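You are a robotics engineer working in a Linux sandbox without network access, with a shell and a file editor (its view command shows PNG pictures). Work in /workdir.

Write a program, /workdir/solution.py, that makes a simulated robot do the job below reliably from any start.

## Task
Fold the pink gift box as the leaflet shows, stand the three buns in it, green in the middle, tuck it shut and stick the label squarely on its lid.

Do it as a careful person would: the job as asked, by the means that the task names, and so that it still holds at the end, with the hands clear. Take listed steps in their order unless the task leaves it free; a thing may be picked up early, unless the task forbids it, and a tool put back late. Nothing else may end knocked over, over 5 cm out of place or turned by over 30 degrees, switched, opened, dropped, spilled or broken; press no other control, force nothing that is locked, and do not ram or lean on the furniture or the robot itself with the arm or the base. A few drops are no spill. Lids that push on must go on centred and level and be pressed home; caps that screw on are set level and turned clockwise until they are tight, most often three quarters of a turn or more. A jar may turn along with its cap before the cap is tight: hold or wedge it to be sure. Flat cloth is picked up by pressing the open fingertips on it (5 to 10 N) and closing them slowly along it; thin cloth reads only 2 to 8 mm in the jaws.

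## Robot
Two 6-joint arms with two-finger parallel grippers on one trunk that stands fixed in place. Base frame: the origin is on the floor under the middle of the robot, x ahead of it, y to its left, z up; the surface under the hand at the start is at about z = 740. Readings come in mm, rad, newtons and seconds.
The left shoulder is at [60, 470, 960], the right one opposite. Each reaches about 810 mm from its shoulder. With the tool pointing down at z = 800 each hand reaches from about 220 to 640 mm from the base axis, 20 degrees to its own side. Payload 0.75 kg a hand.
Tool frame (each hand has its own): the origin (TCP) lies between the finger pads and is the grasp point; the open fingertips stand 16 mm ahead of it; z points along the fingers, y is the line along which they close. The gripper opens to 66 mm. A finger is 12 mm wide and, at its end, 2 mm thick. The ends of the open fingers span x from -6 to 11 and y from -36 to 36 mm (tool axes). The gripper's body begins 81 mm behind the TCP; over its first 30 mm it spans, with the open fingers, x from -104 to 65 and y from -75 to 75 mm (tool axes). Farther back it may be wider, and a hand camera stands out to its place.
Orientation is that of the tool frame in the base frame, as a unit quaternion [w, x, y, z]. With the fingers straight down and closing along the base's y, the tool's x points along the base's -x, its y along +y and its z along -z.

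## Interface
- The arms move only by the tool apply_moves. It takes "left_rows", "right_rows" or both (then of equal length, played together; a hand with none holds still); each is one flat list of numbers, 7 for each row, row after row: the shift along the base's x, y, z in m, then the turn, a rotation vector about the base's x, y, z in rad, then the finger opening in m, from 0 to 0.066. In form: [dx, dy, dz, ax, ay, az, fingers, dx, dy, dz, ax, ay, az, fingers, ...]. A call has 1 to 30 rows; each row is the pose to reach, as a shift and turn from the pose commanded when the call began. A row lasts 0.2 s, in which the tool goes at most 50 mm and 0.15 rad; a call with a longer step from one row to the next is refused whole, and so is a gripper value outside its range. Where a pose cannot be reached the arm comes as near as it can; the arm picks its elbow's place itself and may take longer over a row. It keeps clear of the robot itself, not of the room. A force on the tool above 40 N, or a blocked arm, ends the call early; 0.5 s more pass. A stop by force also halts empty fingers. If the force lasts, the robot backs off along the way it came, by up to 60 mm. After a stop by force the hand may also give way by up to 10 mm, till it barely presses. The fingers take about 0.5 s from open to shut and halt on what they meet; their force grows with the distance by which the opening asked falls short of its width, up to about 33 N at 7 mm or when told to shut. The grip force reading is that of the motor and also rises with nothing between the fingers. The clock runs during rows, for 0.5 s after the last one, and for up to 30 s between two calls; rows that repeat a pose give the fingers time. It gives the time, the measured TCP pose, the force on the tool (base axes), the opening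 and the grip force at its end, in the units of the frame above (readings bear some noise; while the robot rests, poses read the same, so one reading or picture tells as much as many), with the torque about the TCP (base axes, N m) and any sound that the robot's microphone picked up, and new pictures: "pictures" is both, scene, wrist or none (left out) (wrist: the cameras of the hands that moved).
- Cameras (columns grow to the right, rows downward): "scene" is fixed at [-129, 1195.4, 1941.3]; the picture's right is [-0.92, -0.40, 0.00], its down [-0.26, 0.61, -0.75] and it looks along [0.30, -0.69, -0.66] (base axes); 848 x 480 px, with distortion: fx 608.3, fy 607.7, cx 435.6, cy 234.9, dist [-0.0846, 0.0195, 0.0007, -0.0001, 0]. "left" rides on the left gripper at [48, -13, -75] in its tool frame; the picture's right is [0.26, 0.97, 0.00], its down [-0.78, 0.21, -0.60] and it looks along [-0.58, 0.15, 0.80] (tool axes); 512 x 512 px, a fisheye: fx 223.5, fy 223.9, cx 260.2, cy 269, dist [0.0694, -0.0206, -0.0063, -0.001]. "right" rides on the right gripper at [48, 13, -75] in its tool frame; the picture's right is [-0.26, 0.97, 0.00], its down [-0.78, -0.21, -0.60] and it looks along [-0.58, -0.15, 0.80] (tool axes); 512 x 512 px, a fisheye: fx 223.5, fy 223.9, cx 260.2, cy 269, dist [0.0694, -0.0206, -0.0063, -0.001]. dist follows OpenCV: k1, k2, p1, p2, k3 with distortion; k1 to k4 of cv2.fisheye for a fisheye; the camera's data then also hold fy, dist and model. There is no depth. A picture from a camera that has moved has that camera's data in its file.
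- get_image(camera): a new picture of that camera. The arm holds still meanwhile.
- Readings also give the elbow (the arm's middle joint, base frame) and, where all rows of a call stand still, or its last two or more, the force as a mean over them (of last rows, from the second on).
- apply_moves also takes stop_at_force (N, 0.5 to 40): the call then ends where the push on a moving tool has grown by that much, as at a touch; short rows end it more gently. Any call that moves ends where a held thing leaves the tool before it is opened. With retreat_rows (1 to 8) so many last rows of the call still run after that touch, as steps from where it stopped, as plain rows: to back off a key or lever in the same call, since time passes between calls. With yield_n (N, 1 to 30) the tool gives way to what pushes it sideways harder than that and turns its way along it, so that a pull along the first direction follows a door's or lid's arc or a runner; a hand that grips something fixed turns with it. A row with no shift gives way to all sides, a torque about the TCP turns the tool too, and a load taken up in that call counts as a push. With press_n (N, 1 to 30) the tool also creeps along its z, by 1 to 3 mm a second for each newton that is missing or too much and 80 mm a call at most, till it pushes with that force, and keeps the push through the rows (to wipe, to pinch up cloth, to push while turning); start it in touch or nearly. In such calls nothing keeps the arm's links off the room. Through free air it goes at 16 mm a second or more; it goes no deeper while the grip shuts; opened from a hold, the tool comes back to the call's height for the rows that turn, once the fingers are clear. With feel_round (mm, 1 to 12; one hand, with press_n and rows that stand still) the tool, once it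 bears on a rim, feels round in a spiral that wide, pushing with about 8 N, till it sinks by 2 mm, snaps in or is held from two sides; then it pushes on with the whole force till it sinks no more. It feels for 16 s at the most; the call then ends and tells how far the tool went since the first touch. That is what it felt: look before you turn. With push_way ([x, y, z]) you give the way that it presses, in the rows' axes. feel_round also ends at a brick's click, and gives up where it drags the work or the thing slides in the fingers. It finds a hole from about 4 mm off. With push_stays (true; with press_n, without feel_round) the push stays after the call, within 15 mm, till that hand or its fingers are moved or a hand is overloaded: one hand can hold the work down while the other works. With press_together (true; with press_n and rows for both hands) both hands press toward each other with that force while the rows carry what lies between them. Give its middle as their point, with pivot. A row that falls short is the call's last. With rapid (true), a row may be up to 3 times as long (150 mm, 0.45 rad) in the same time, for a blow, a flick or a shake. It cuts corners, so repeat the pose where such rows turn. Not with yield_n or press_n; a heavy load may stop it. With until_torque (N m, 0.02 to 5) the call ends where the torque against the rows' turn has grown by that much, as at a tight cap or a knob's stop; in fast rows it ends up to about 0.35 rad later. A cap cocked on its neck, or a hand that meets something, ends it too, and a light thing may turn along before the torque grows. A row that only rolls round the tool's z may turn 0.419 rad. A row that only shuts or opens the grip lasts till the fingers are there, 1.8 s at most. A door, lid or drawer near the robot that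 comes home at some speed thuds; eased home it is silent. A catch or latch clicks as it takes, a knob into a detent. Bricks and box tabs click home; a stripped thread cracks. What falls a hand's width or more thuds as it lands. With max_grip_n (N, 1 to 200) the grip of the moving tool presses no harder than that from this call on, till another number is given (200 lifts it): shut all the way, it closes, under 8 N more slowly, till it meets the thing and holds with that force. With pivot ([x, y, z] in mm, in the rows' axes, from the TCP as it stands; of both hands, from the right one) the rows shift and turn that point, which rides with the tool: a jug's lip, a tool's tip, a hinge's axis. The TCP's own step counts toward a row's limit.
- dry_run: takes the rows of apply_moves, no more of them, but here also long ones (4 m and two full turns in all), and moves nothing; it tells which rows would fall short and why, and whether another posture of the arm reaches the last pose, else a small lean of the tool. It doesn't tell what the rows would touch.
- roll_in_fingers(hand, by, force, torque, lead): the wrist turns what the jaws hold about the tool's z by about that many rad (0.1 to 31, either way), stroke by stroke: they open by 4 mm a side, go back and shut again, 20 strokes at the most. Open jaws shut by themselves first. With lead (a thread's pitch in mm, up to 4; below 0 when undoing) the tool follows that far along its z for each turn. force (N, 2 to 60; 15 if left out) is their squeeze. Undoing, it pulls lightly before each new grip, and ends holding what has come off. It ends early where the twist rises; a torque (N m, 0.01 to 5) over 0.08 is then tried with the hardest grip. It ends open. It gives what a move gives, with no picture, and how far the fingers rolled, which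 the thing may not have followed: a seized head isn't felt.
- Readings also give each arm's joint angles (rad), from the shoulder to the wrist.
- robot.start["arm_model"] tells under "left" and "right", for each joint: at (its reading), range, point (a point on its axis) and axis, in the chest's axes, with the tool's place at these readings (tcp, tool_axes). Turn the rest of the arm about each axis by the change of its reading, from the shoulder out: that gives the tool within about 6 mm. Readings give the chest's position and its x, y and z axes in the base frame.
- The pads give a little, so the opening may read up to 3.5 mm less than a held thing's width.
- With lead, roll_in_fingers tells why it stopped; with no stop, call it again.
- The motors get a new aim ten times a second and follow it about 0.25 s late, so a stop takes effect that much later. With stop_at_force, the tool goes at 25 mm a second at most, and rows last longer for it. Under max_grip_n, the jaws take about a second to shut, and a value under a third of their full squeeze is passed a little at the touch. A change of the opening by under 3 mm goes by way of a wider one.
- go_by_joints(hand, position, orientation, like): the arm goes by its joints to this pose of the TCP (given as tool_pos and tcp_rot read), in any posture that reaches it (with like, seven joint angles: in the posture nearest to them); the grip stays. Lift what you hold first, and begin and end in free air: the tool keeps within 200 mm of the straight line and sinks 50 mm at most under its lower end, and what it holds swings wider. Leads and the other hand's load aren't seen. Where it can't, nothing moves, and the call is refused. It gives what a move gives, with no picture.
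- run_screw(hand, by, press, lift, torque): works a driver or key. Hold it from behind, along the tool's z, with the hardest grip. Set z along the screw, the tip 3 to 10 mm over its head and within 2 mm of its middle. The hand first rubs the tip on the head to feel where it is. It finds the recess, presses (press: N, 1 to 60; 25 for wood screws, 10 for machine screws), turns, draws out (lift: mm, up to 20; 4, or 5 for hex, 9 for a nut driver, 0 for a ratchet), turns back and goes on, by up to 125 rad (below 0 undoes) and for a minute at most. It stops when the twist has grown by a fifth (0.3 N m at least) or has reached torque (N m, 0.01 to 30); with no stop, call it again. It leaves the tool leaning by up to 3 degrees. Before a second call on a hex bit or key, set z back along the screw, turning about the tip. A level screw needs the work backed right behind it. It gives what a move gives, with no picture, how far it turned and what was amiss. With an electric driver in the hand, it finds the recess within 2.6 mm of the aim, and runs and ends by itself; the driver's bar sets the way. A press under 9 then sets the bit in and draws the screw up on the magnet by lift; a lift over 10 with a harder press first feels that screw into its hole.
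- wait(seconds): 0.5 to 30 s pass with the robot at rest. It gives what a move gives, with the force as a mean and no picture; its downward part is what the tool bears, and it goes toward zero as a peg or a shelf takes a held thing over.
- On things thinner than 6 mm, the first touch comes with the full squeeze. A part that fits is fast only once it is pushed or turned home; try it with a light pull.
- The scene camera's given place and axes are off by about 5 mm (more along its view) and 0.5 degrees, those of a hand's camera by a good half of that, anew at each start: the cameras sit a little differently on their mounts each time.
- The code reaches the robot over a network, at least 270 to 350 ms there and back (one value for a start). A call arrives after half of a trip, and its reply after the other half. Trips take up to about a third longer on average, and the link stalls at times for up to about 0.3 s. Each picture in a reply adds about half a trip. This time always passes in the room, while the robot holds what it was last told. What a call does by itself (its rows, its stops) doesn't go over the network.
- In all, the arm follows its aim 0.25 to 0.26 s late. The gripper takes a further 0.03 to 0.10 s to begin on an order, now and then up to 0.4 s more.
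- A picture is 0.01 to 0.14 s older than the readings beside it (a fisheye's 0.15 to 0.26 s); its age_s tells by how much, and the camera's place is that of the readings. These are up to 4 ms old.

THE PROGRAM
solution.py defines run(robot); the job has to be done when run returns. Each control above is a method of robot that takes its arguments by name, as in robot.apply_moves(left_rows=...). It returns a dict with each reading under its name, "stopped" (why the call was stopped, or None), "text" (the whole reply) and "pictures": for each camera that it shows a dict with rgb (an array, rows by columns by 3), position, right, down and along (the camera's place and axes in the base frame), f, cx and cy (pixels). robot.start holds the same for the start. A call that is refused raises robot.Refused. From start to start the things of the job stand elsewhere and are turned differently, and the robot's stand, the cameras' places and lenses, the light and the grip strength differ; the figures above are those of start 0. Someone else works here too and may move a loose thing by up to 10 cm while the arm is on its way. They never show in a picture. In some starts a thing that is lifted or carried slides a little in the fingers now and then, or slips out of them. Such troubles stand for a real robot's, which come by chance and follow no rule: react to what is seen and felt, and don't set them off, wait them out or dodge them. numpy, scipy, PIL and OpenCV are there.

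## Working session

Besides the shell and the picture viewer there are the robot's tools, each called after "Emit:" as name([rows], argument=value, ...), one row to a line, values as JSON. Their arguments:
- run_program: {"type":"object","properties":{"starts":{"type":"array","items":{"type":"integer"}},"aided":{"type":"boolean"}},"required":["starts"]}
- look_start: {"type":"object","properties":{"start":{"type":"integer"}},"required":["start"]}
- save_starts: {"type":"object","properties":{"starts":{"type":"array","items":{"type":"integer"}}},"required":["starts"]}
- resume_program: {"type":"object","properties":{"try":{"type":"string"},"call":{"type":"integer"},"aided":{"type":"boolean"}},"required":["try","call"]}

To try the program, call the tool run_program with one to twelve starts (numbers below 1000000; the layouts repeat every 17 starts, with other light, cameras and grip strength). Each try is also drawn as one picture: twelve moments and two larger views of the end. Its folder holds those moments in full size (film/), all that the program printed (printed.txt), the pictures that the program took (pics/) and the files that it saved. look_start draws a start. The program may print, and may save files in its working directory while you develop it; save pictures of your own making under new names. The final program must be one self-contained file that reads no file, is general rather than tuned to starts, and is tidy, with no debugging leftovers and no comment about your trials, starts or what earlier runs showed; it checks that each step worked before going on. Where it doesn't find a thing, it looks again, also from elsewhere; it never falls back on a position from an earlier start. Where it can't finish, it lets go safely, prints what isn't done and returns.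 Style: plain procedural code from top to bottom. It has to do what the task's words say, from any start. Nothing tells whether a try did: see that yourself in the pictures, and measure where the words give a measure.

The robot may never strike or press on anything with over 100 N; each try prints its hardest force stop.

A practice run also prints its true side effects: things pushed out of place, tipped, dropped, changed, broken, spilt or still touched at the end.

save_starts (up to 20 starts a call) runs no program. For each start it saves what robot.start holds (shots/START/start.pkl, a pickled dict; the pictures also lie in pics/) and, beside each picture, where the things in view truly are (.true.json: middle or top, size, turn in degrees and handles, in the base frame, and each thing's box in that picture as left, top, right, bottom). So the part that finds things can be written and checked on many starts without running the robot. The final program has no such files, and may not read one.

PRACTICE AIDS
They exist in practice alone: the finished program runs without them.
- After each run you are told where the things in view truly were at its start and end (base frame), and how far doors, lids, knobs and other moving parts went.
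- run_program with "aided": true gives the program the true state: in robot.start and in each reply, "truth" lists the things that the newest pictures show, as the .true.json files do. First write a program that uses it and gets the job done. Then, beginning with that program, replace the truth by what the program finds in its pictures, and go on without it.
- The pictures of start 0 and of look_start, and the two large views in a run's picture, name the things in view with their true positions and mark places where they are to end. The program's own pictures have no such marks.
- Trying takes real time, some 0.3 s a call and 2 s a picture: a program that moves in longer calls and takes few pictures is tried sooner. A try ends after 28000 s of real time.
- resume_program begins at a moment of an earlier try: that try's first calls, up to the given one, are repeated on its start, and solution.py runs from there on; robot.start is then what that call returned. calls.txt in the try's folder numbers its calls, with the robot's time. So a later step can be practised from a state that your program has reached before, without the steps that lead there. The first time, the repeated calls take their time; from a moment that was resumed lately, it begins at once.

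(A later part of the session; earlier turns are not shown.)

```bash
cd /workdir && cat src/80_dev.py b.sh l.sh dev/fake.py dev/geom.py
```

```text
# ---------------------------------------------------------------- DEV
import pickle, os, time, sys, traceback
np.set_printoptions(precision=1, suppress=True, linewidth=200)
LOG = []
_print = print
def print(*a, **k):
    with open('log.txt', 'a') as f: _print('[%d]' % DEV['n'], *a, **k, file=f)
def say(*a): _print(*a); print(*a)
DEV = dict(n=0, truth={}, t0=time.time())
class Spy:
    def __init__(s, robot): 
        s.r = robot; s.start = robot.start; s.Refused = robot.Refused
        for t in s.start.get('truth', []): DEV['truth'][t['name'].replace('pink gift box ', '')] = dict(t, n=-1)
    def __getattr__(s, name):
        def call(**k):
            r = getattr(s.r, name)(**k)
            DEV['n'] += 1
            for t in r.get('truth', []): DEV['truth'][t['name'].replace('pink gift box ', '')] = dict(t, n=DEV['n'])
            derive()
            extra = {a: b for a, b in r.items() if not a.startswith(('left_', 'right_', 'chest', 'left joints', 'right joints', 'stops so')) and a not in ('text', 'time_s', 'truth', 'pictures') and b}
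            if extra: print(name, extra)
            with open('log.pkl', 'ab') as f: pickle.dump(dict(r, n=DEV['n'], call=name, arms={h: dict(W[h]) for h in HANDS}, place=W.get('place'), W={k: v for k, v in W.items() if k not in ('robot', 'reply', 'views')}), f)
            return r
        return call
def mark(name):
    pickle.dump(({k: v for k, v in W.items() if k != 'robot'}, DEV['n']), open('mark_%s.pkl' % name, 'wb'))
    print('MARK', name, 'call', DEV['n'], 't', W['reply']['time_s'], 'real', int(time.time() - DEV['t0']))
def restore(robot, path):
    d, DEV['n'] = pickle.load(open(path, 'rb')); W.update(d); W['robot'] = robot; take_reply(robot.start)
def short(n): return ''.join(w[0] for w in n.split()).upper()
def truth(tag=''):
    T = {k: v for k, v in DEV['truth'].items() if v['n'] == DEV['n']}
    b = T.get('pink gift box')
    print(tag, b and (b['centre'], b['yaw'] + 90, b['tilt']), ' '.join('%s=%.0f' % (short(k), v['now']) for k, v in sorted(T.items()) if 'now' in v and abs(v['now']) > 0.7))
def run(robot):
    try: dev(Spy(robot))
    except Exception: say(traceback.format_exc()[-900:])
    print('real', int(time.time() - DEV['t0']))
def resume(robot, run, n):
    import glob
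    with open(glob.glob('/workdir/runs/%s*' % run)[0] + '/log.pkl', 'rb') as f:
        while True:
            x = pickle.load(f)
            if x['n'] == n: break
    W.update(x.get('W') or pickle.load(open('/workdir/runs/006_start9/mark_cal.pkl', 'rb'))[0]); W.update(x['arms'], place=x['place'], robot=robot); DEV['n'] = n
    if DEV.get('fake'): robot.r.r = robot.start = dict(robot.start, **{k: v for k, v in x.items() if k not in ('pictures', 'arms', 'place', 'W', 'box', 'n', 'call')})
    take_reply(robot.start)
def true_place():
    b = DEV['truth']['pink gift box']; hs = [b['yaw'] + 90]
    for k, v in DEV['truth'].items():
        if v['n'] == b['n'] and (k.endswith('outer wall') or k in ('front wall', 'back wall')):
            h = np.degrees(np.arctan2(v['axis'][1], v['axis'][0])); hs.append(hs[0] + (h - hs[0] + 45) % 90 - 45)
    return vec(b['centre'][0], b['centre'][1], np.mean(hs))
def tlocate():
    if DEV.get('fake'): return
    if 'toff' not in W: W['toff'] = W['place'] - true_place()
    W['place'] = true_place() + W['toff']
    W.setdefault('folds', {}).update({k: v['now'] for k, v in DEV['truth'].items() if 'now' in v and v['n'] == DEV['n']})
def where(hand, tag=''):
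    o, B = box_frame(W['place']); m = vec(1, SIDE[hand], 1); r = lambda v: ' '.join('%.1f' % x for x in v)
    T = {k: v for k, v in DEV['truth'].items() if v['n'] == DEV['n']}; b = T.get('pink gift box'); old = DEV.setdefault('shown', {})
    ch = {k: v['now'] for k, v in T.items() if 'now' in v and abs(v['now'] - old.get(k, 0)) > 1.2}; old.update(ch)
    print(tag, hand[0], 'miss', r(m * (B.T @ (tip(hand)[0] - goal(hand)[0]))), 'F', r(m * (B.T @ vec(*W['reply'][hand + '_ft_force']))), 'g', W['reply'][hand + '_finger_gap'], '|',
          b and '%d %d %d h%d t%d' % (*b['centre'], b['yaw'] + 90, b['tilt']), ' '.join('%s=%.0f' % (short(k), v) for k, v in sorted(ch.items())))
def moving(*names): DEV['moving']=names
def peek(hand,tag=''):
    look(hand); tlocate(); where(hand,tag)
def locate(hand, tag=''):
    if hand: look(hand)
    tlocate(); where(hand or 'right', tag)
def with_folds(hand, folds, point): return dict(point, folds={k.replace('left', hand): v for k, v in folds.items()})
def derive():
    T = DEV['truth']; n = DEV['n']; b = T.get('pink gift box')
    if not b or b['n'] != n: return
    B = rz(b['yaw'] + 90)
    for wall, sg in (('front', -1), ('back', 1)):
        if T.get(wall + ' wall', {}).get('n') == n: continue
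        for h in HANDS:
            e = T.get('%s %s ear' % (h, wall), {})
            if e.get('n') == n:
                a = vec(*e['axis']) @ B * sg * SIDE[h]
                T[wall + ' wall'] = dict(now=np.degrees(np.arctan2(a[2], sg * a[0])), n=n, axis=B[:, 1])
#!/bin/bash
# dev build: b.sh experiment.py
cd /workdir; cat src/[1-7]*.py src/80_dev.py > dev/sol.py; cat dev/sol.py dev/$1 > solution.py; python3 -m py_compile solution.py
#!/bin/bash
cd /workdir; n=$(ls runs | tail -1 | cut -c1-3); for d in runs/${1:-$n}_*; do echo "== $d"; grep '^\[' $d/log.txt | cut -c1-${2:-170}; done; date +%H:%M
"""Kinematic stand-in for checking rows, reach and clearances offline."""
import sys, importlib.util, pickle, numpy as np, os, geom
spec=importlib.util.spec_from_file_location('s','/workdir/solution.py'); s=importlib.util.module_from_spec(spec); spec.loader.exec_module(s)
PP={k:geom.panel_points(v[3]) for k,v in s.PANELS.items()}
class Fake:
    class Refused(Exception): pass
    def __init__(f,start=9):
        f.start=pickle.load(open(f'/workdir/shots/{start}/start.pkl','rb')); f.r=dict(f.start); f.t=0; f.rows=[]
    def get_image(f,camera): return f.r
    def wait(f,seconds): f.t+=seconds; return f.r
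    def apply_moves(f,**k):
        r=dict(f.r)
        for h in s.HANDS:
            if h+'_rows' not in k: continue
            A=np.array(k[h+'_rows']).reshape(-1,7); B=np.r_[np.zeros((1,7)),A]
            for a,b in zip(B[:-1],B[1:]):
                assert s.norm(b[:3]-a[:3])<=0.05 and s.norm(s.turn_of(s.turn(b[3:6])@s.turn(a[3:6]).T))<=0.15,(h,a,b)
            q=s.W[h]['goal']; p,R=s.chain(h,q)[:2]; x,y,z,w=s.Rotation.from_matrix(R).as_quat()
            r[h+'_tool_pos']=p; r[h+'_tcp_rot']=[w,x,y,z]; r[h+'_joint angles']=np.insert(q,2,0); r[h+'_finger_gap']=A[-1,6]*1000
        f.t+=len(A)*0.2+0.85; r['time_s']=f.t; f.r=r; return r
real_play=s.play; real_plan=s.plan; ROWF={}
def plan(paths,speed,begins=None):
    if begins: return real_plan(paths,speed,begins)
    T=real_plan(paths,speed); ROWF.clear()
    for h,path in paths.items():
        k0=0; f0=s.DEV.get('lastf',{}).get(h,{})
        for k,pt in enumerate(path):
            k1=len(real_plan({g:p[:k+1] for g,p in paths.items()},speed)[h]); f=pt.get('folds',{})
            for i in range(k0,k1): ROWF[id(T[h][i][0])]={a:v+(f0.get(a,v)-v)*(1-(i+1-k0)/(k1-k0)) for a,v in f.items()}
            k0=k1; f0=f
        s.DEV.setdefault('lastf',{})[h]=f0
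    return T
s.plan=plan
def play(tracks,hold=0,**o):
    W=s.W; worst={}
    def note(k,v,lim,row):
        if v<lim and v<worst.get(k,(1e9,))[0]: worst[k]=(v,row)
    n=max(len(t) for t in tracks.values())
    for i in range(n):
        pts={}
        if 'place' in W and 'folds' in W:
            o_,B=s.box_frame(W['place']); folds=dict(W['folds'])
            for h in tracks:
                if tracks[h]: folds.update(ROWF.get(id(tracks[h][min(i,len(tracks[h])-1)][0]),{}))
            for k in PP:
                t,R=s.panel_frame(k,folds); P=o_+(t+PP[k]@R.T)@B.T
                if P[:,2].max()>745 and not any(m in k for m in s.DEV.get('moving',())): pts[k]=P
        st={h:(tracks[h][min(i,len(tracks[h])-1)][:2] if tracks.get(h) else (W[h]['goal'],W[h]['gap'])) for h in s.HANDS}
        po={h:(*s.tip_pose(h,st[h][0]),st[h][1]) for h in s.HANDS}; cl={h:geom.cloud(*po[h]) for h in s.HANDS}
        for k,c in cl['left'].items():
            d,k2=geom.clear(*po['right'],c); note('hands',d,20,'%d %s/%s'%(i,k,k2))
        for h in tracks:
            q=st[h][0]; note(h[0]+' q4',abs(q[4])*100,25,i); note(h[0]+' q2',q[2]*100,55,i); note(h[0]+' lim',100*min((q-s.Q_LOW).min(),(s.Q_HIGH-q).min()),12,i)
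            for k,c in cl[h].items():
                note(h[0]+' table',c[:,2].min()-740,-1.5 if k[0]=='f' else 8,'%d %s'%(i,k))
                note(h[0]+' plate',np.maximum(c[:,0]-185,c[:,2]-838).min(),12,'%d %s'%(i,k))
                note(h[0]+' feeder',np.maximum(np.maximum(c[:,1]+258,c[:,2]-816),260-c[:,0]).min(),8,'%d %s'%(i,k))
                note(h[0]+' leaflet',np.maximum((630+(c[:,2]-740)*0.45-c[:,0])*.9,np.abs(c[:,1]-60)-215).min(),10,'%d %s'%(i,k))
        for h in s.HANDS:
            for k,P in pts.items():
                d,k2=geom.clear(*po[h],P); note(h[0]+' '+s.short(k),d-1.45,-2.6 if k2[0]=='f' and any(k.endswith(m) for m in s.DEV.get('lastf',{}).get(h,{})) else 3,'%d %s'%(i,k2))
    if worst:
        fr=sys._getframe(1); names=[]
        while fr and fr.f_code.co_name!='run': 
            if fr.f_code.co_name not in ('move','move_both'): names.append('%s:%d'%(fr.f_code.co_name,fr.f_lineno-fr.f_code.co_firstlineno))
            fr=fr.f_back
        print(' ',s.DEV['n']+1,'<'.join(names[:2]),n,'rows:','; '.join('%s %.0f (%s)'%(k,*v) for k,v in worst.items()))
    return real_play(tracks,hold,**o)
s.play=play
if __name__=='__main__':
    os.makedirs('/tmp/fake',exist_ok=True); os.chdir('/tmp/fake'); os.system('rm -f log.*')
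    s.camera_over_blank=lambda *a:None; s.fit_arms=lambda a,p:(p,[]); sb=s.search_blank; s.search_blank=lambda v: sb(v) if v['camera']=='scene' else None
    f=Fake(int(sys.argv[1]) if len(sys.argv)>1 else 9)
    def restore(robot,path):
        d,s.DEV['n']=pickle.load(open(path,'rb')); s.W.update(d); s.W['robot']=robot; f.r=dict(d['reply'],pictures=f.start['pictures'])
    s.restore=restore; s.DEV['fake']=True
    s.run(f); print('fake ok',s.DEV['n'],'calls',int(f.t),'s',s.W.get('place'))
"""Convex stand-ins for the gripper, for offline clearance checks. Tip frame: origin at TIP, tool axes."""
import numpy as np, itertools, cv2
from scipy.spatial import ConvexHull
def box(x,y,b): return np.array([(i-3,j,-k) for i in x for j in y for k in b],float)
def finger(s): return np.r_[box((-1.5,8),(0,2*s),(0,)),box((-20,20),(0,20*s),(45,)),box((-27,27),(0,28*s),(65,95))]
RAW={'f+':finger(1),'f-':finger(-1),'rail':box((-30,35),(-78,78),(95,115)),'eye':box((35,64),(-28,28),(88,112)),'cam':box((-110,-30),(-30,30),(110,155)),'body':box((-30,35),(-35,35),(115,240))}
def prep(v):
    h=ConvexHull(v); pts=[v]
    for a,b,c in v[h.simplices]:
        n=int(max(np.linalg.norm(a-b),np.linalg.norm(a-c))/14)+1
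        pts.append(np.array([a+(b-a)*i/n+(c-a)*j/n for i in range(n+1) for j in range(n+1-i)]))
    return np.unique(h.equations.round(4),axis=0),np.unique(np.concatenate(pts).round(1),axis=0),v[h.simplices]
PARTS={k:prep(v) for k,v in RAW.items()}
def off(k,gap): return np.array([0,{'f+':1,'f-':-1}.get(k,0)*gap/2,0])
def clear(p,R,gap,pts):
    loc=(pts-p)@R
    return min((((loc-off(k,gap))@e[:,:3].T+e[:,3]).max(1).min(),k) for k,(e,_,_) in PARTS.items())
def cloud(p,R,gap): return {k:p+(c+off(k,gap))@R.T for k,(_,c,_) in PARTS.items()}
def panel_points(outline,step=4):
    lo,hi=outline.min(0),outline.max(0); o=outline.astype(np.float32)
    P=[(x,y) for x in np.arange(lo[0],hi[0],step) for y in np.arange(lo[1],hi[1],step) if cv2.pointPolygonTest(o,(float(x),float(y)),False)>=0]
    for a,b in zip(outline,np.roll(outline,1,0)): P+=list(np.linspace(a,b,int(np.linalg.norm(a-b)/2)+2))
    return np.c_[np.array(P),np.full(len(P),1.45)]
```

```bash
cd /workdir && for f in e11 e13 e14 e15 e16 e17 q u; do echo "#### $f"; cat dev/$f.py; done
```

```text
#### e11
def top_pinch(hand,a,gap=0,s=28,psi=18,back=0):
    R=rz(-psi)@grip_axes(180,90,90)
    return on_panel(hand,'front wall',{'front wall':a},vec(-51.5-s,75,1.45)-back*R[:,2],R,gap)
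def dev(robot):
    restore(robot,'/workdir/runs/006_start9/mark_cal.pkl'); tlocate(); W['folds']={}
    R=grip_axes(0,0,150)
    travel({h:[at(h,(20,125,40),R,66)] for h in HANDS})
    def both(z,F=0): return {h:at(h,(20,125,z),R,push=(0,0,-F)) for h in HANDS}
    def go(*L,**k): move_both({h:[x[h] for x in L] for h in HANDS},**k); where('left'); where('right')
    go(both(10),both(3),both(2.5,6))
    path=[]
    for W['place'] in np.linspace(W['place'],vec(375,0,0),4)[1:]: path.append(both(2.5,6))
    go(*path,speed=50)
    go(*[both(2.5,f) for f in (5,4,3,2,1,0)]); go(both(5),both(70)); locate('right'); mark('slid')
    hold_down('left',0,85,grip_axes(100,40,100)); locate('right')
    pry('right',(-51,80),180,59,90,42); locate('right'); mark('pry')
    def E(a,dz=0,dx=0): return with_folds('right',{'front wall':a},at('right',(-51.5-58.5*cos(a)-1.5-dx,75,max(58.5*sin(a)-12,6)+dz),grip_axes(90,18,90),50,finger=-1))
    a0=W['folds'].get('front wall',22)
    travel({'right':[E(a0,45,6),top_pinch('right',90,20)]})
    move('right',E(a0,0,6),*[E(a) for a in np.linspace(a0,90,8)],speed=60); where('right','raised')
    move('right',top_pinch('right',88,14,40),top_pinch('right',88,14),top_pinch('right',88,0),hold=2); where('right','pinched')
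    let_go('left',15); move('left',at('left',(0,140,60)))
    W['place']=vec(335,0,0); move('right',top_pinch('right',88),speed=50); where('right','carried')
    move('right',*[top_pinch('right',a) for a in np.linspace(88,141,8)]); where('right','over')
    take_reply(robot.wait(seconds=8)); where('right','held')
    move('right',*[top_pinch('right',a) for a in np.linspace(141,86,8)]); where('right','back')
    move('right',top_pinch('right',86,24),top_pinch('right',86,24,back=60)); locate('right'); mark('front')
    back_wall(robot)
def ear_pose(a,e,gap=0,back=0,psi=38,finger=0):
    R=rz(-psi)@grip_axes(90,90,180)
    return on_panel('left','left back ear',{'back wall':a,'left back ear':e},vec(74,124,1.45-(2 if finger else 0))-back*R[:,2],R,gap,finger=finger)
def fork(a,back=0,off=0):
    lag=np.interp(a,(45,60,100,145),(45,55,92,105)); gap=np.interp(a,(60,110),(66,42))
    R=ry(-lag)@rz(-np.interp(a,(100,145),(27,32)))@grip_axes(90,90,180); t,P=panel_frame('back wall',{'back wall':a})
    return with_folds('left',{'back wall':a},at('left',t+P@vec(99,90,-off)-back*R[:,2],R,gap,finger=-np.sign(R[:,1]@P[:,2])))
def back_wall(robot):
    travel({'left':[at('left',(30,180,100),DOWN,66)]})
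    hold_down('right',0,85,grip_axes(95,45,95),above=90); locate('left')
    pry('left',(70,99),90,48.7,180,33); locate('left'); mark('pry2')
    U=lambda x,y,z:at('left',(x,y,z),grip_axes(60,33,170),30,finger=1)
    E=lambda a:np.interp(a,(0,45,90),(62,38,-4))
    up=[ear_pose(b,E(b)) for b in np.linspace(0,92,14)]
    travel({'left':[U(78,158,40)]+up})
    move('left',U(78,155,10),U(78,153,4.5),U(78,142,4.5),U(78,139,13),U(77,132,22),ear_pose(0,62,30,finger=1),speed=45); where('left','raised')
    move('left',ear_pose(0,62,6,finger=1),ear_pose(0,62,0),hold=2); where('left','pinched')
    move('left',*up); where('left','up')
    move('left',ear_pose(75,-5),ear_pose(68,0,25),ear_pose(68,0,25,50)); W['folds']['back wall']=44; locate('left'); mark('up')
    a0=W['folds']['back wall']
    path=[fork(a) for a in np.linspace(a0,145,12)]
    travel({'left':[fork(a0,70,7)]+path}); move('left',fork(a0,0,7),speed=60); where('left','in')
    for k in (3,6,8): move('left',*path[:k]); path=path[k-1:] if 0 else path; where('left',k); break
    move('left',*path[3:6]); where('left',6)
    move('left',*path[6:9]); where('left',9); mark('118')
    let_go('right',6); move('right',at('right',(-5,175,100))); where('left','free')
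    move('left',*path[9:]); where('left',12)
    take_reply(robot.wait(seconds=8)); where('left','held')
    move('left',*[fork(a) for a in np.linspace(145,76,8)]); move('left',fork(76,80)); locate('left'); mark('back')
#### e13
H='right'
def ear_pose(a,e,gap=0,back=0,psi=38,finger=0):
    R=rz(-psi)@grip_axes(90,90,180)
    return on_panel(H,'left back ear',{'back wall':a,'left back ear':e},vec(74,124,1.45-(2 if finger else 0))+back*vec(.9,.6,0),R,gap,finger=finger)
def deep(a,gap=0,back=0,psi=37):
    R=rz(-psi)@grip_axes(90,90,180)
    return on_panel(H,'back wall',{'back wall':a},vec(100+back*.7,91+back*.75,1.45),R,gap)
def press(a,off=0,F=0,y=70):
    t,P=panel_frame('back wall',{'back wall':a}); R=grip_axes(42,np.interp(a,(85,130),(60,30)),180)
    return with_folds('left',{'back wall':a},at('left',t+P@vec(98,y,-off-3),R,0,P[:,2]*F))
def back_wall(robot):
    U=lambda x,y,z:at(H,(x,y,z),grip_axes(60,33,170),30,finger=1)
    E=lambda a:np.interp(a,(0,45,90),(62,38,-4))
    up=[ear_pose(b,E(b)) for b in np.linspace(0,98,14)]
    D=lambda a,b,n=8:[deep(x) for x in np.linspace(a,b,n)]
    travel({H:[U(78,158,40)]+up})
    move(H,U(78,155,10),U(78,153,4.5),U(78,142,4.5),U(78,139,13),U(77,132,22),ear_pose(0,62,30,finger=1),speed=45)
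    move(H,ear_pose(0,62,6,finger=1),ear_pose(0,62,0),hold=2)
    move(H,*up); where(H,'up')
    move(H,ear_pose(80,-4),ear_pose(62,0),ear_pose(62,0,50),ear_pose(54,0,50,20),deep(52,50,110)); locate(H); mark('up')
    travel({H:[deep(52,50,110)]+D(52,132)}); move(H,deep(52,50)); where(H,'in')
    move(H,deep(52,0),hold=2); where(H,'deep')
    let_go('left'); park('left'); mark('deep')
    move(H,*D(52,100)); where(H,100)
    move(H,*D(100,132)); where(H,132); W['folds']['back wall']=130
    path=[press(a,0,4.5) for a in np.linspace(128,152,4)]; out=[press(a,0,(a-85)/15) for a in np.linspace(152,86,9)]
    travel({'left':[press(128,50)]+path+out}); locate('left'); mark('132')
    move('left',press(128,3),press(130,0,3),speed=60); where('left','touch')
    move(H,deep(130,16),deep(126,24,75)); where('left','alone')
    move('left',*path[1:],speed=50); where('left','over'); take_reply(robot.wait(seconds=8)); where('left','held')
    move('left',*out,press(86,20)); locate('left'); mark('back')
def dev(robot):
    restore(robot,'/workdir/runs/017_start9/mark_pry2.pkl'); back_wall(robot)
#### e14
H='right'
def ear_pose(a,e,gap=0,back=0,psi=38,finger=0):
    R=rz(-psi)@grip_axes(90,90,180)
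    return on_panel(H,'left back ear',{'back wall':a,'left back ear':e},vec(74,124,1.45-(2 if finger else 0))+back*vec(.9,.6,0),R,gap,finger=finger)
def deep(a,gap=0,back=0,psi=37):
    R=rz(-psi)@grip_axes(90,90,180)
    return on_panel(H,'back wall',{'back wall':a},vec(100+back*.7,91+back*.75,1.45),R,gap)
def press(a,off=0,F=0,y=60):
    t,P=panel_frame('back wall',{'back wall':a}); R=grip_axes(50,22,180)
    return with_folds('left',{'back wall':a},at('left',t+P@vec(101,y,-off-3),R,0,-F*unit(vec(0.27,0,1))))
def dev(robot):
    restore(robot,'/workdir/runs/018_start9/mark_deep.pkl')
    D=lambda a,b,n=8:[deep(x) for x in np.linspace(a,b,n)]
    move(H,*D(52,133,12)); where(H,132)
    for k in range(2): take_reply(robot.wait(seconds=30))
    move(H,*D(133,82),deep(82,30)); locate(H,'rest')
    move(H,deep(82,0),*D(82,133)); where(H,132); W['folds']['back wall']=130
    path=[press(a,0,5.5) for a in np.linspace(131,149,4)]
    travel({'left':[press(128,50)]+path})
    move('left',press(128,3),press(131),press(131,0,5.5),speed=60); where('left','touch')
    move_both({'left':path,H:[deep(131,g) for g in (10,30,50,66)]},speed=50); where('left','over'); where(H); take_reply(robot.wait(seconds=8)); where('left','held')
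    move_both({'left':path[::-1],H:[deep(131,g) for g in (66,50,30,0)]},speed=50,hold=2); where('left','back')
    move('left',press(131),press(128,50)); park('left')
    move(H,*D(131,88),deep(88,30)); locate(H,'rest')
    move(H,deep(88,30,110)); locate(H); mark('back')
#### e15
H='right'
def deep(a,gap=0,back=0,psi=37):
    R=rz(-psi)@grip_axes(90,90,180)
    return on_panel(H,'back wall',{'back wall':a},vec(100+back*.7,91+back*.75,1.45),R,gap)
def fold_ear(hand,wall,hold,peak=142):
    sg=1 if wall=='back' else -1; a=W['folds'][wall+' wall']; name='left %s ear'%wall
    def P(e,off=0,up=0,out=0):
        t,M=panel_frame(name,{wall+' wall':a,name:e})
        if sg>0: g=[np.interp(e,(0,80,145),v) for v in ((62,85,100),(45,50,60),(90,100,115))]
        else: g=[np.interp(e,(0,80,145),v) for v in ((108,95,80),(30,32,46),(90,90,90))]
        return with_folds(hand,{name:e},at(hand,t+M@vec(sg*82,136,-3.5-off)+vec(0,out,up),grip_axes(*g),0,M[:,2]*np.interp(e,(0,140),(0,1.3))*(off==0)))
    e0=W['folds'].get(hand+' %s ear'%wall,0)
    path=[P(e0,10,50,40),P(e0,10)]+[P(e) for e in np.linspace(e0,peak,12)]
    travel({hand:path}); move(hand,*path[1:],speed=70); where(hand,'ear')
    take_reply(W['robot'].wait(seconds=hold))
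    move(hand,*[P(e,1) for e in np.linspace(peak,70,6)],P(70,3,70,30)); W['folds'][hand+' %s ear'%wall]=82; where(hand,'left')
def roll_side(hand):
    X=-16; r=204; G=lambda lean:ry(np.interp(lean,(18,38),(-22,0)))@grip_axes(90,lean,180)
    def pt(al,ph,off=0):
        f={'left outer wall':al,'left wall top':ph/2 if al>5 else 0,'left inner wall':ph/2 if al>5 else ph}
        t,M=panel_frame('left inner wall',f); return t+M@vec(X,r,-off),f
    def P(al,ph,lean,gap,finger,off=0):
        p,f=pt(al,ph,off); return with_folds(hand,f,at(hand,p,G(lean),gap,finger=finger))
    S=lambda y,z:at(hand,(X,y,z),G(38),44,finger=1)
    lift=[P(al,ph,lean,44,1) for al,ph,lean in ((10,22,42),(25,28,46),(45,36,40),(62,45,30),(78,56,20),(88,66,12),(90,76,12))]
    def Q(ph,off=0.5):
        p,f=pt(90,ph,off); return with_folds(hand,f,at(hand,p,G(0),106-p[1],finger=-1))
    travel({hand:[S(240,50)]+lift+[Q(170)]})
    move(hand,S(238,10),S(234,4.5),S(210,4.5),speed=50); where(hand,'under')
    move(hand,*lift[:3],speed=60); where(hand,'45'); move(hand,*lift[3:],speed=60); where(hand,'90'); mark('lifted'+hand)
    move(hand,P(90,76,12,0,1),P(90,78,0,0,-1),Q(80),speed=60); where(hand,'swapped')
    for a,b in ((80,120),(120,150),(150,172)): move(hand,*[Q(x) for x in np.linspace(a,b,6)[1:]],speed=40); where(hand,b)
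    move(hand,at(hand,(X,100.3,23),None,0),hold=2); where(hand,'pinched'); mark('rolled'+hand)
def dev(robot):
    restore(robot,'/workdir/runs/022_start9/mark_ears.pkl')
    let_go('right',110); travel({'right':[at('right',(-40,200,120),grip_axes(0,0,20),0)]})
    hold_down('right',-5,50,ry(-12)@grip_axes(90,22,0),14,0,100); locate('left'); mark('floor')
    roll_side('left')
    move('left',pose(gap=30),at('left',(-14,100,110))); locate('left')
#### e16
H='right'
def deep(a,gap=0,back=0,psi=37):
    R=rz(-psi)@grip_axes(90,90,180)
    return on_panel(H,'back wall',{'back wall':a},vec(100+back*.7,91+back*.75,1.45),R,gap)
def fold_ear(hand,wall,hold,peak=142):
    sg=1 if wall=='back' else -1; a=W['folds'][wall+' wall']; name='left %s ear'%wall
    def P(e,off=0,up=0,out=0):
        t,M=panel_frame(name,{wall+' wall':a,name:e})
        if sg>0: g=[np.interp(e,(0,80,145),v) for v in ((62,85,100),(45,50,60),(90,100,115))]
        else: g=[np.interp(e,(0,80,145),v) for v in ((108,95,80),(30,32,46),(90,90,90))]
        return with_folds(hand,{name:e},at(hand,t+M@vec(sg*82,136,-3.5-off)+vec(0,out,up),grip_axes(*g),0,M[:,2]*np.interp(e,(0,140),(0,1.3))*(off==0)))
    e0=W['folds'].get(hand+' %s ear'%wall,0)
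    path=[P(e0,10,50,40),P(e0,10)]+[P(e) for e in np.linspace(e0,peak,12)]
    travel({hand:path}); move(hand,*path[1:],speed=70); where(hand,'ear')
    take_reply(W['robot'].wait(seconds=hold))
    move(hand,*[P(e,1) for e in np.linspace(peak,70,6)],P(70,3,70,30)); W['folds'][hand+' %s ear'%wall]=82; where(hand,'left')
def side_pose(hand,al,ph,lean,gap,finger,off=0,up=0):
    f={'left outer wall':al,'left wall top':ph*np.interp(ph,(22,100),(0.1,0.5))}; f['left inner wall']=ph-f['left wall top']
    t,M=panel_frame('left inner wall',f); p=t+M@vec(-14,204,-off)+UP*up
    R=ry(np.interp(lean,(18,38),(-20,0)))@grip_axes(90,lean,180)
    if gap<0: gap=min((-gap-p[1])/cos(lean),66)
    return with_folds(hand,f,at(hand,p,R,gap,finger=finger))
def lift_side(hand):
    S=lambda y,z:at(hand,(-14,y,z),grip_axes(90,38,180),44,finger=1)
    lift=[side_pose(hand,al,ph,lean,44,1) for al,ph,lean in ((10,22,42),(25,28,46),(45,36,40),(62,45,30),(76,56,20),(84,70,12),(85,90,10))]
    travel({hand:[S(240,50)]+lift})
    move(hand,S(238,10),S(234,4.5),S(210,4.5),*lift,speed=60,hold=10); where(hand,'90')
    move(hand,*[side_pose(hand,al,ph,lean,44,1) for al,ph,lean in ((78,70,14),(62,52,22),(42,36,32))],side_pose(hand,42,36,32,44,1,8,45),speed=80); locate(hand,'rest'); mark('lifted'+hand)
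def roll_side(hand):
    F=W['folds']; a0=F.get(hand+' outer wall',0); p0=F.get(hand+' wall top',0)+F[hand+' inner wall']
    if a0<20: a0,p0=45,38
    Q=lambda al,ph,lean,y,off=1,up=0:side_pose(hand,al,ph,lean,-y,-1,off,up)
    path=[Q(a0,p0,34,300,12,40),Q(a0,p0,34,300,10),Q(a0,p0,34,300,2),Q((a0+80)/2,(p0+66)/2,30,300,2),Q(80,66,24,135),Q(86,80,20,120),Q(86,95,15,112),Q(87,110,10,108)]
    travel({hand:path+[Q(89,170,0,106)]}); move(hand,*path[1:],speed=50); where(hand,110)
    move(hand,Q(87,125,4,107.5),Q(87,140,0,107.5,0.5),speed=30); where(hand,140)
    move(hand,Q(88,155,0,107,0),Q(89,168,0,106,0),speed=30); where(hand,168)
    move(hand,at(hand,(-14,100.3,24),None,0),hold=2); where(hand,'pinched'); mark('rolled'+hand)
def dev(robot):
    restore(robot,'/workdir/runs/023_start9/mark_floor.pkl')
    lift_side('left'); roll_side('left')
    move('left',pose(gap=30),at('left',(-34,100,110))); locate('left')
#### e17
WAY={'back':1,'front':-1}
def wall_axes(wall,psi): return rz(-WAY[wall]*psi)@grip_axes(90,90,90+90*WAY[wall])
def ear_pose(hand,wall,a,e,gap=0,back=0,finger=0):
    sg=WAY[wall]; name='left %s ear'%wall
    return on_panel(hand,name,{wall+' wall':a,name:e},vec(sg*(74+.9*back),124+.6*back,1.45-2*finger),wall_axes(wall,38),gap,finger=finger*sg)
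def deep(hand,wall,a,gap=0,back=0):
    t,P=panel_frame(wall+' wall',{wall+' wall':a}); p=t+P@vec(WAY[wall]*(100+back*.7),91+back*.75,1.45)
    T=rx(np.interp(a,(115,150),(0,11))); c=vec(0,-103.5,0)
    return with_folds(hand,{wall+' wall':a} if a<115 else {},at(hand,c+T@(p-c),T@P@wall_axes(wall,37),gap))
def under(hand,wall,x,y,z):
    sg=WAY[wall]; return at(hand,(sg*x,y,z),grip_axes(90-30*sg,33,90+80*sg),30,finger=sg)
#### q
import sys,pickle,builtins; sys.path.insert(0,'/workdir')
import solution as S
from solution import *
print=builtins.print
def use(p): W.update(pickle.load(open('/workdir/runs/'+p+'.pkl','rb'))[0])
def show(h,path):
    for p in path: print(np.round(p['p']),' | '.join(' '.join('%.2f'%x for x in q[2:]) for q in postures(h,p['p'],p['R'])))
#### u
import pickle, glob, sys
from PIL import Image, ImageDraw
from sol import *
import sol, builtins
print=builtins.print; sol.print=print
def rdir(r): return r if '/' in str(r) else sorted(glob.glob('/workdir/runs/%s*'%r))[-1]
def logs(r=''):
    L={}
    with open(rdir(r)+'/log.pkl','rb') as f:
        while True:
            try: x=pickle.load(f); L[x['n']]=dict(L.get(x['n']-1,{}),**x) if x['call']=='get_image' else x
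            except EOFError: return L
def usemark(r,name): W.update(pickle.load(open(rdir(r)+'/mark_%s.pkl'%name,'rb'))[0])
def sheet(ims,cols=3,path='/workdir/pics/a.png',size=None,names=None):
    ims=[i if isinstance(i,Image.Image) else Image.fromarray(np.ascontiguousarray(i)) for i in ims]
    if size: ims=[i.resize((size,int(size*i.height/i.width)),Image.BICUBIC) for i in ims]
    w=max(i.width for i in ims); h=max(i.height for i in ims); cols=min(cols,len(ims))
    S=Image.new('RGB',(w*cols,h*((len(ims)+cols-1)//cols)))
    for k,i in enumerate(ims):
        S.paste(i,(w*(k%cols),h*(k//cols)))
        if names: ImageDraw.Draw(S).text((w*(k%cols)+3,h*(k//cols)+2),str(names[k]),fill=(255,255,0))
    S.save(path)
```

View /workdir/start0/pics/000_scene.png

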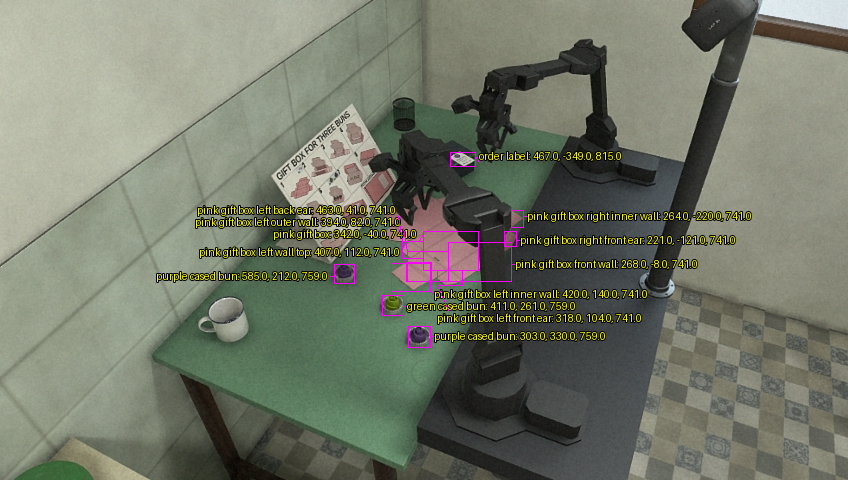

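```bash
cd /workdir && ./l.sh 016; ./l.sh 018; ./l.sh 019; ./l.sh 022; ./l.sh 024; ls runs/024_start9 runs/024_start9/*/ | head -60
```

```text
== runs/016_start9
[10]  l miss -0.9 0.3 -0.1 F 0.1 1.2 11.3 g 65.9 | 351 5 741 h0 t0 
[10]  r miss -2.1 -1.5 -0.6 F 0.4 -1.0 8.1 g 65.9 | 351 5 741 h0 t0 
[11]  l miss -6.8 0.1 -0.2 F -8.5 6.3 11.9 g 65.9 | 371 -2 741 h0 t0 
[11]  r miss -8.0 -3.5 -0.6 F -6.3 2.9 11.5 g 65.8 | 371 -2 741 h0 t0 
[12]  l miss -1.2 -0.6 0.1 F -3.7 3.1 1.4 g 66.0 | 376 -3 741 h0 t0 
[12]  r miss 0.3 1.3 -0.3 F -4.0 4.4 1.4 g 66.0 | 376 -3 741 h0 t0 
[13]  l miss 0.4 1.6 -1.5 F 0.3 0.2 -2.7 g 66.0 | 376 -3 742 h0 t0 
[13]  r miss 0.0 2.5 -1.1 F -0.7 -0.3 -2.1 g 66.0 | 376 -3 742 h0 t0 
[14]  r miss 0.0 2.5 -1.1 F -0.7 -0.3 -2.1 g 66.0 | 376 -3 742 h0 t0 
[14] MARK slid call 14 t 47.5 real 19
[17]  r miss 0.1 2.6 0.2 F 0.6 1.4 -0.9 g 66.0 | 379 -6 741 h1 t0 
[21] pried r miss 3.1 2.7 -0.4 F -6.7 10.8 21.9 g 56.6 | 380 -6 741 h1 t0 FW=45
[23]  r miss -1.1 0.8 0.3 F 4.8 -4.2 -1.8 g 65.6 | 380 -6 741 h1 t0 FW=19
[23] MARK pry call 23 t 67.5 real 51
[25] raised r miss -14.0 -5.1 -1.0 F -7.9 3.3 1.4 g 50.4 | 382 -5 741 h2 t0 FW=72 LFE=-9
[26] pinched r miss 0.6 -2.0 0.2 F -0.6 -0.9 2.6 g 3.2 | 383 -5 741 h3 t0 FW=80 LFE=-18
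[29] carried r miss 3.0 -0.2 2.4 F 3.7 -3.6 -2.1 g 1.9 | 342 -5 742 h0 t1 FW=85 LFE=-6
[30] over r miss 0.6 -0.9 2.7 F -4.4 4.4 4.4 g 1.9 | 339 -4 742 h0 t1 FW=138 RFE=-2
[31] held r miss 1.3 -0.5 2.7 F -3.6 3.3 3.0 g 1.9 | 339 -4 742 h0 t1 RFE=-5
[32] back r miss 0.4 -1.6 1.1 F 2.2 -3.2 0.7 g 1.8 | 339 -4 742 h0 t0 FW=86 RFE=-1
[34]  r miss 0.2 -1.5 1.6 F 2.4 -3.8 -1.9 g 23.8 | 339 -4 742 h0 t0 FW=82
[34] MARK front call 34 t 100.5 real 105
[37] apply_moves {'stopped': 'stopped in row 10 (right hand): the force on the tool passed its limit at 42 N (the readings are from after the stop); the commanded pose is
[37] ", line 824, in dev
[37] real 115
03:34
== runs/018_start9
[48] up r miss 1.1 1.1 0.6 F 2.9 -1.0 -2.4 g 1.9 | 341 -5 742 h0 t0 BW=97 FW=81 LFE=-6 RBE=-3
[50]  r miss 0.2 0.3 -0.5 F -1.0 -0.7 -2.0 g 49.8 | 341 -5 742 h0 t0 BW=42 RBE=10
[50] MARK up call 50 t 142.3 real 59
[53] in r miss -2.3 0.7 0.8 F 1.0 -0.3 0.4 g 49.8 | 341 -5 742 h0 t0 
[54] deep r miss -1.6 1.1 -0.6 F 0.1 1.1 2.2 g 2.1 | 341 -5 742 h0 t0 BW=53 RBE=4 RLW=1
[56] MARK deep call 56 t 164.2 real 86
[57] 100 r miss 1.4 -0.8 3.4 F 3.5 -1.3 -1.2 g 2.2 | 340 -3 744 h1 t3 BW=96
[58] 132 r miss 0.6 -0.3 0.7 F 2.3 -1.3 2.9 g 2.1 | 339 -3 743 h1 t1 BW=130 RBE=1
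[60]  l miss -1.5 0.8 0.7 F -6.2 4.0 0.5 g 0.0 | 340 -4 743 h0 t1 
[60] MARK 132 call 60 t 173.6 real 100
[61] touch l miss -3.8 0.1 -1.9 F 6.0 -1.7 0.0 g 0.0 | 337 -3 743 h1 t1 
[62] alone l miss -9.2 -3.2 -2.2 F 2.0 -1.2 0.7 g 0.0 | 293 -49 758 h-4 t19 BW=82 L=2 RBE=10 RLW=5
[63] over l miss -10.9 -0.7 -5.4 F 2.2 -0.4 1.5 g 0.0 | 283 -54 753 h-1 t11 BW=87 RLW=3
[64] held l miss -12.9 0.1 -7.8 F 0.1 0.1 0.8 g 0.0 | 283 -56 749 h0 t9 BW=89 LBE=2 L=3 RLW=5
[66]  l miss -0.2 0.0 0.2 F -7.3 3.0 2.7 g 0.0 | 283 -56 749 h0 t9 FW=72
[66] MARK back call 66 t 192.3 real 122
[66] real 122
03:34
== runs/019_start9
[57] 132 r miss 0.3 -0.8 0.9 F 1.2 -1.8 2.4 g 2.1 | 338 -3 743 h1 t1 BW=131 FW=82 RLW=1
[61] rest r miss -0.2 -0.3 -0.7 F -3.2 2.0 2.4 g 30.1 | 340 -2 742 h0 t0 BW=76 RBE=10
[62] 132 r miss 0.3 -1.3 1.0 F 1.6 -0.7 2.0 g 2.1 | 339 0 742 h1 t0 BW=132 RBE=2
[64] touch l miss -2.4 2.5 -1.8 F 2.7 -0.1 1.8 g 0.0 | 338 1 742 h1 t0 
[65] over l miss 3.2 1.1 2.8 F 5.5 -0.7 14.0 g 0.0 | 336 1 741 h1 t0 BW=139 FW=74 LBE=-4 RBE=-3 RFE=-2
[65]  r miss 1.8 -0.4 1.6 F -1.1 1.0 -3.1 g 66.0 | 336 1 741 h1 t0 
[66] held l miss -0.6 1.3 -1.2 F 4.4 -1.5 7.7 g 0.0 | 335 1 741 h1 t0 BW=145 LBE=-19 RBE=-22
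[67] back l miss -5.3 1.4 -4.9 F -2.4 3.9 5.3 g 0.0 | 336 0 742 h5 t0 BW=132 LBE=-6 RBE=3 RLW=-1 ROW=-2
[71] rest r miss -0.4 0.6 -0.5 F -4.7 2.3 0.8 g 30.2 | 340 3 742 h1 t0 BW=85 ROW=0
[73]  r miss 1.1 -0.4 2.0 F 3.2 -1.1 -2.3 g 30.2 | 340 3 742 h1 t0 
[73] MARK back call 73 t 270.9 real 176
[73] real 176
03:34
== runs/022_start9
[85]  l miss 1.7 -0.2 0.6 F 2.5 -3.2 -0.8 g 66.0 | 371 9 742 h0 t0 BW=84 FW=74 LFE=-6 LIW=17 RFE=-1 RLW=-1
[85] MARK pry3 call 85 t 300.2 real 5
[87] ear l miss 3.3 2.1 -0.1 F 0.5 0.6 1.7 g 0.0 | 370 8 742 h0 t0 BW=80 LBE=142
[89] left l miss 0.3 -0.1 -1.1 F 3.2 -1.3 -2.9 g 0.0 | 370 8 742 h0 t0 LBE=80
[91] ear l miss -5.7 -2.3 -1.8 F -2.6 3.0 2.6 g 0.0 | 370 8 742 h0 t0 FW=70 LFE=144
[93] left l miss 0.4 -1.4 0.4 F 2.1 -2.7 -2.0 g 0.0 | 370 8 742 h0 t0 LFE=85
[94]  l miss 0.4 -1.4 0.4 F 2.1 -2.7 -2.0 g 0.0 | 370 8 742 h0 t0 
[94] MARK ears call 94 t 332.9 real 34
[96] under l miss -1.5 1.3 -1.3 F -3.3 2.1 2.7 g 43.8 | 370 8 742 h0 t0 
[97] 45 l miss 1.1 2.7 -1.5 F -0.6 2.3 -3.1 g 43.9 | 370 4 778 h0 t14 LIW=21 LOW=7 LWT=3 RIW=2 ROW=3 RWT=9
[98] 90 l miss 9.3 22.4 -9.0 F -5.7 17.8 3.7 g 45.6 | 372 7 759 h0 t7 BW=68 FW=68 LBE=148 LFE=146 LIW=5 LOW=105 LWT=0 RBE=2 RWT=4
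[98] MARK liftedleft call 98 t 345.6 real 44
[99] swapped l miss 0.4 -0.8 -1.3 F 2.9 -4.4 -2.4 g 41.5 | 375 4 750 h-1 t4 BW=64 FW=66 LBE=86 LFE=86 LIW=2 LOW=83 LWT=-5 RWT=1
[100] 120 l miss 1.0 0.6 -0.0 F 0.7 0.5 1.6 g 40.8 | 375 4 742 h-1 t0 LIW=4 LOW=84 LWT=-4 ROW=-0
[101] 150 l miss 1.4 -1.9 3.0 F -2.2 -1.3 11.0 g 28.9 | 375 4 741 h-1 t0 LBE=87 RWT=-0
[102] apply_moves {'stopped': 'stopped in row 5 (left hand): the held thing left the tool; the commanded pose is now the measured one', 'stopped in row 5 (left hand)': 't
[102] Traceback (most recent call last):
[102] real 53
03:34
== runs/024_start9
[102] 90 l miss 0.5 0.0 1.9 F -3.3 4.8 2.7 g 44.0 | 370 7 741 h0 t0 BW=79 FW=71 LBE=107 LFE=100 LIW=44 LOW=93 LWT=36 RFE=-1
[104] rest l miss -1.2 1.3 -0.7 F 0.2 -0.1 -2.3 g 43.7 | 370 7 741 h0 t0 LFE=85 LIW=22 LOW=50 LWT=17
[104] MARK liftedleft call 104 t 364.5 real 23
[106] 110 l miss 2.7 0.3 3.1 F -2.4 3.6 3.1 g 42.4 | 370 7 741 h0 t0 LBE=105 LFE=104 LIW=46 LOW=93 LWT=56
[107] 140 l miss 1.7 -1.8 2.0 F -1.8 1.8 4.2 g 30.5 | 370 7 741 h0 t0 LBE=89 LFE=92 LIW=88 LOW=90 LWT=53
[108] 168 l miss 2.5 -5.2 10.9 F -6.9 4.4 20.2 g 20.5 | 370 6 741 h0 t0 LBE=94 LFE=94 LIW=108 LOW=91 LWT=47
[109] pinched l miss 2.5 -5.6 12.3 F -0.2 -1.5 8.6 g 17.4 | 370 6 741 h0 t0 LBE=89 LFE=89 LIW=114 LOW=90 LWT=46
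[109] MARK rolledleft call 109 t 375.9 real 36
[111]  l miss -0.2 1.0 -2.3 F -0.4 0.9 -2.0 g 30.2 | 370 6 741 h0 t0 LFE=85 LIW=62 LOW=52 LWT=29
[111] real 40
03:34
runs/024_start9:
calls.txt
film
film.png
log.pkl
log.txt
mark_liftedleft.pkl
mark_rolledleft.pkl
pics
printed.txt
solution.py

runs/024_start9/film/:
00_333s.png
01_333s.png
02_352s.png
03_352s.png
04_352s.png
05_352s.png
06_371s.png
07_371s.png
08_371s.png
09_371s.png
10_380s.png
11_380s.png

runs/024_start9/pics/:
144_left.json
144_left.png
150_left.json
150_left.png
158_left.json
158_left.png
```

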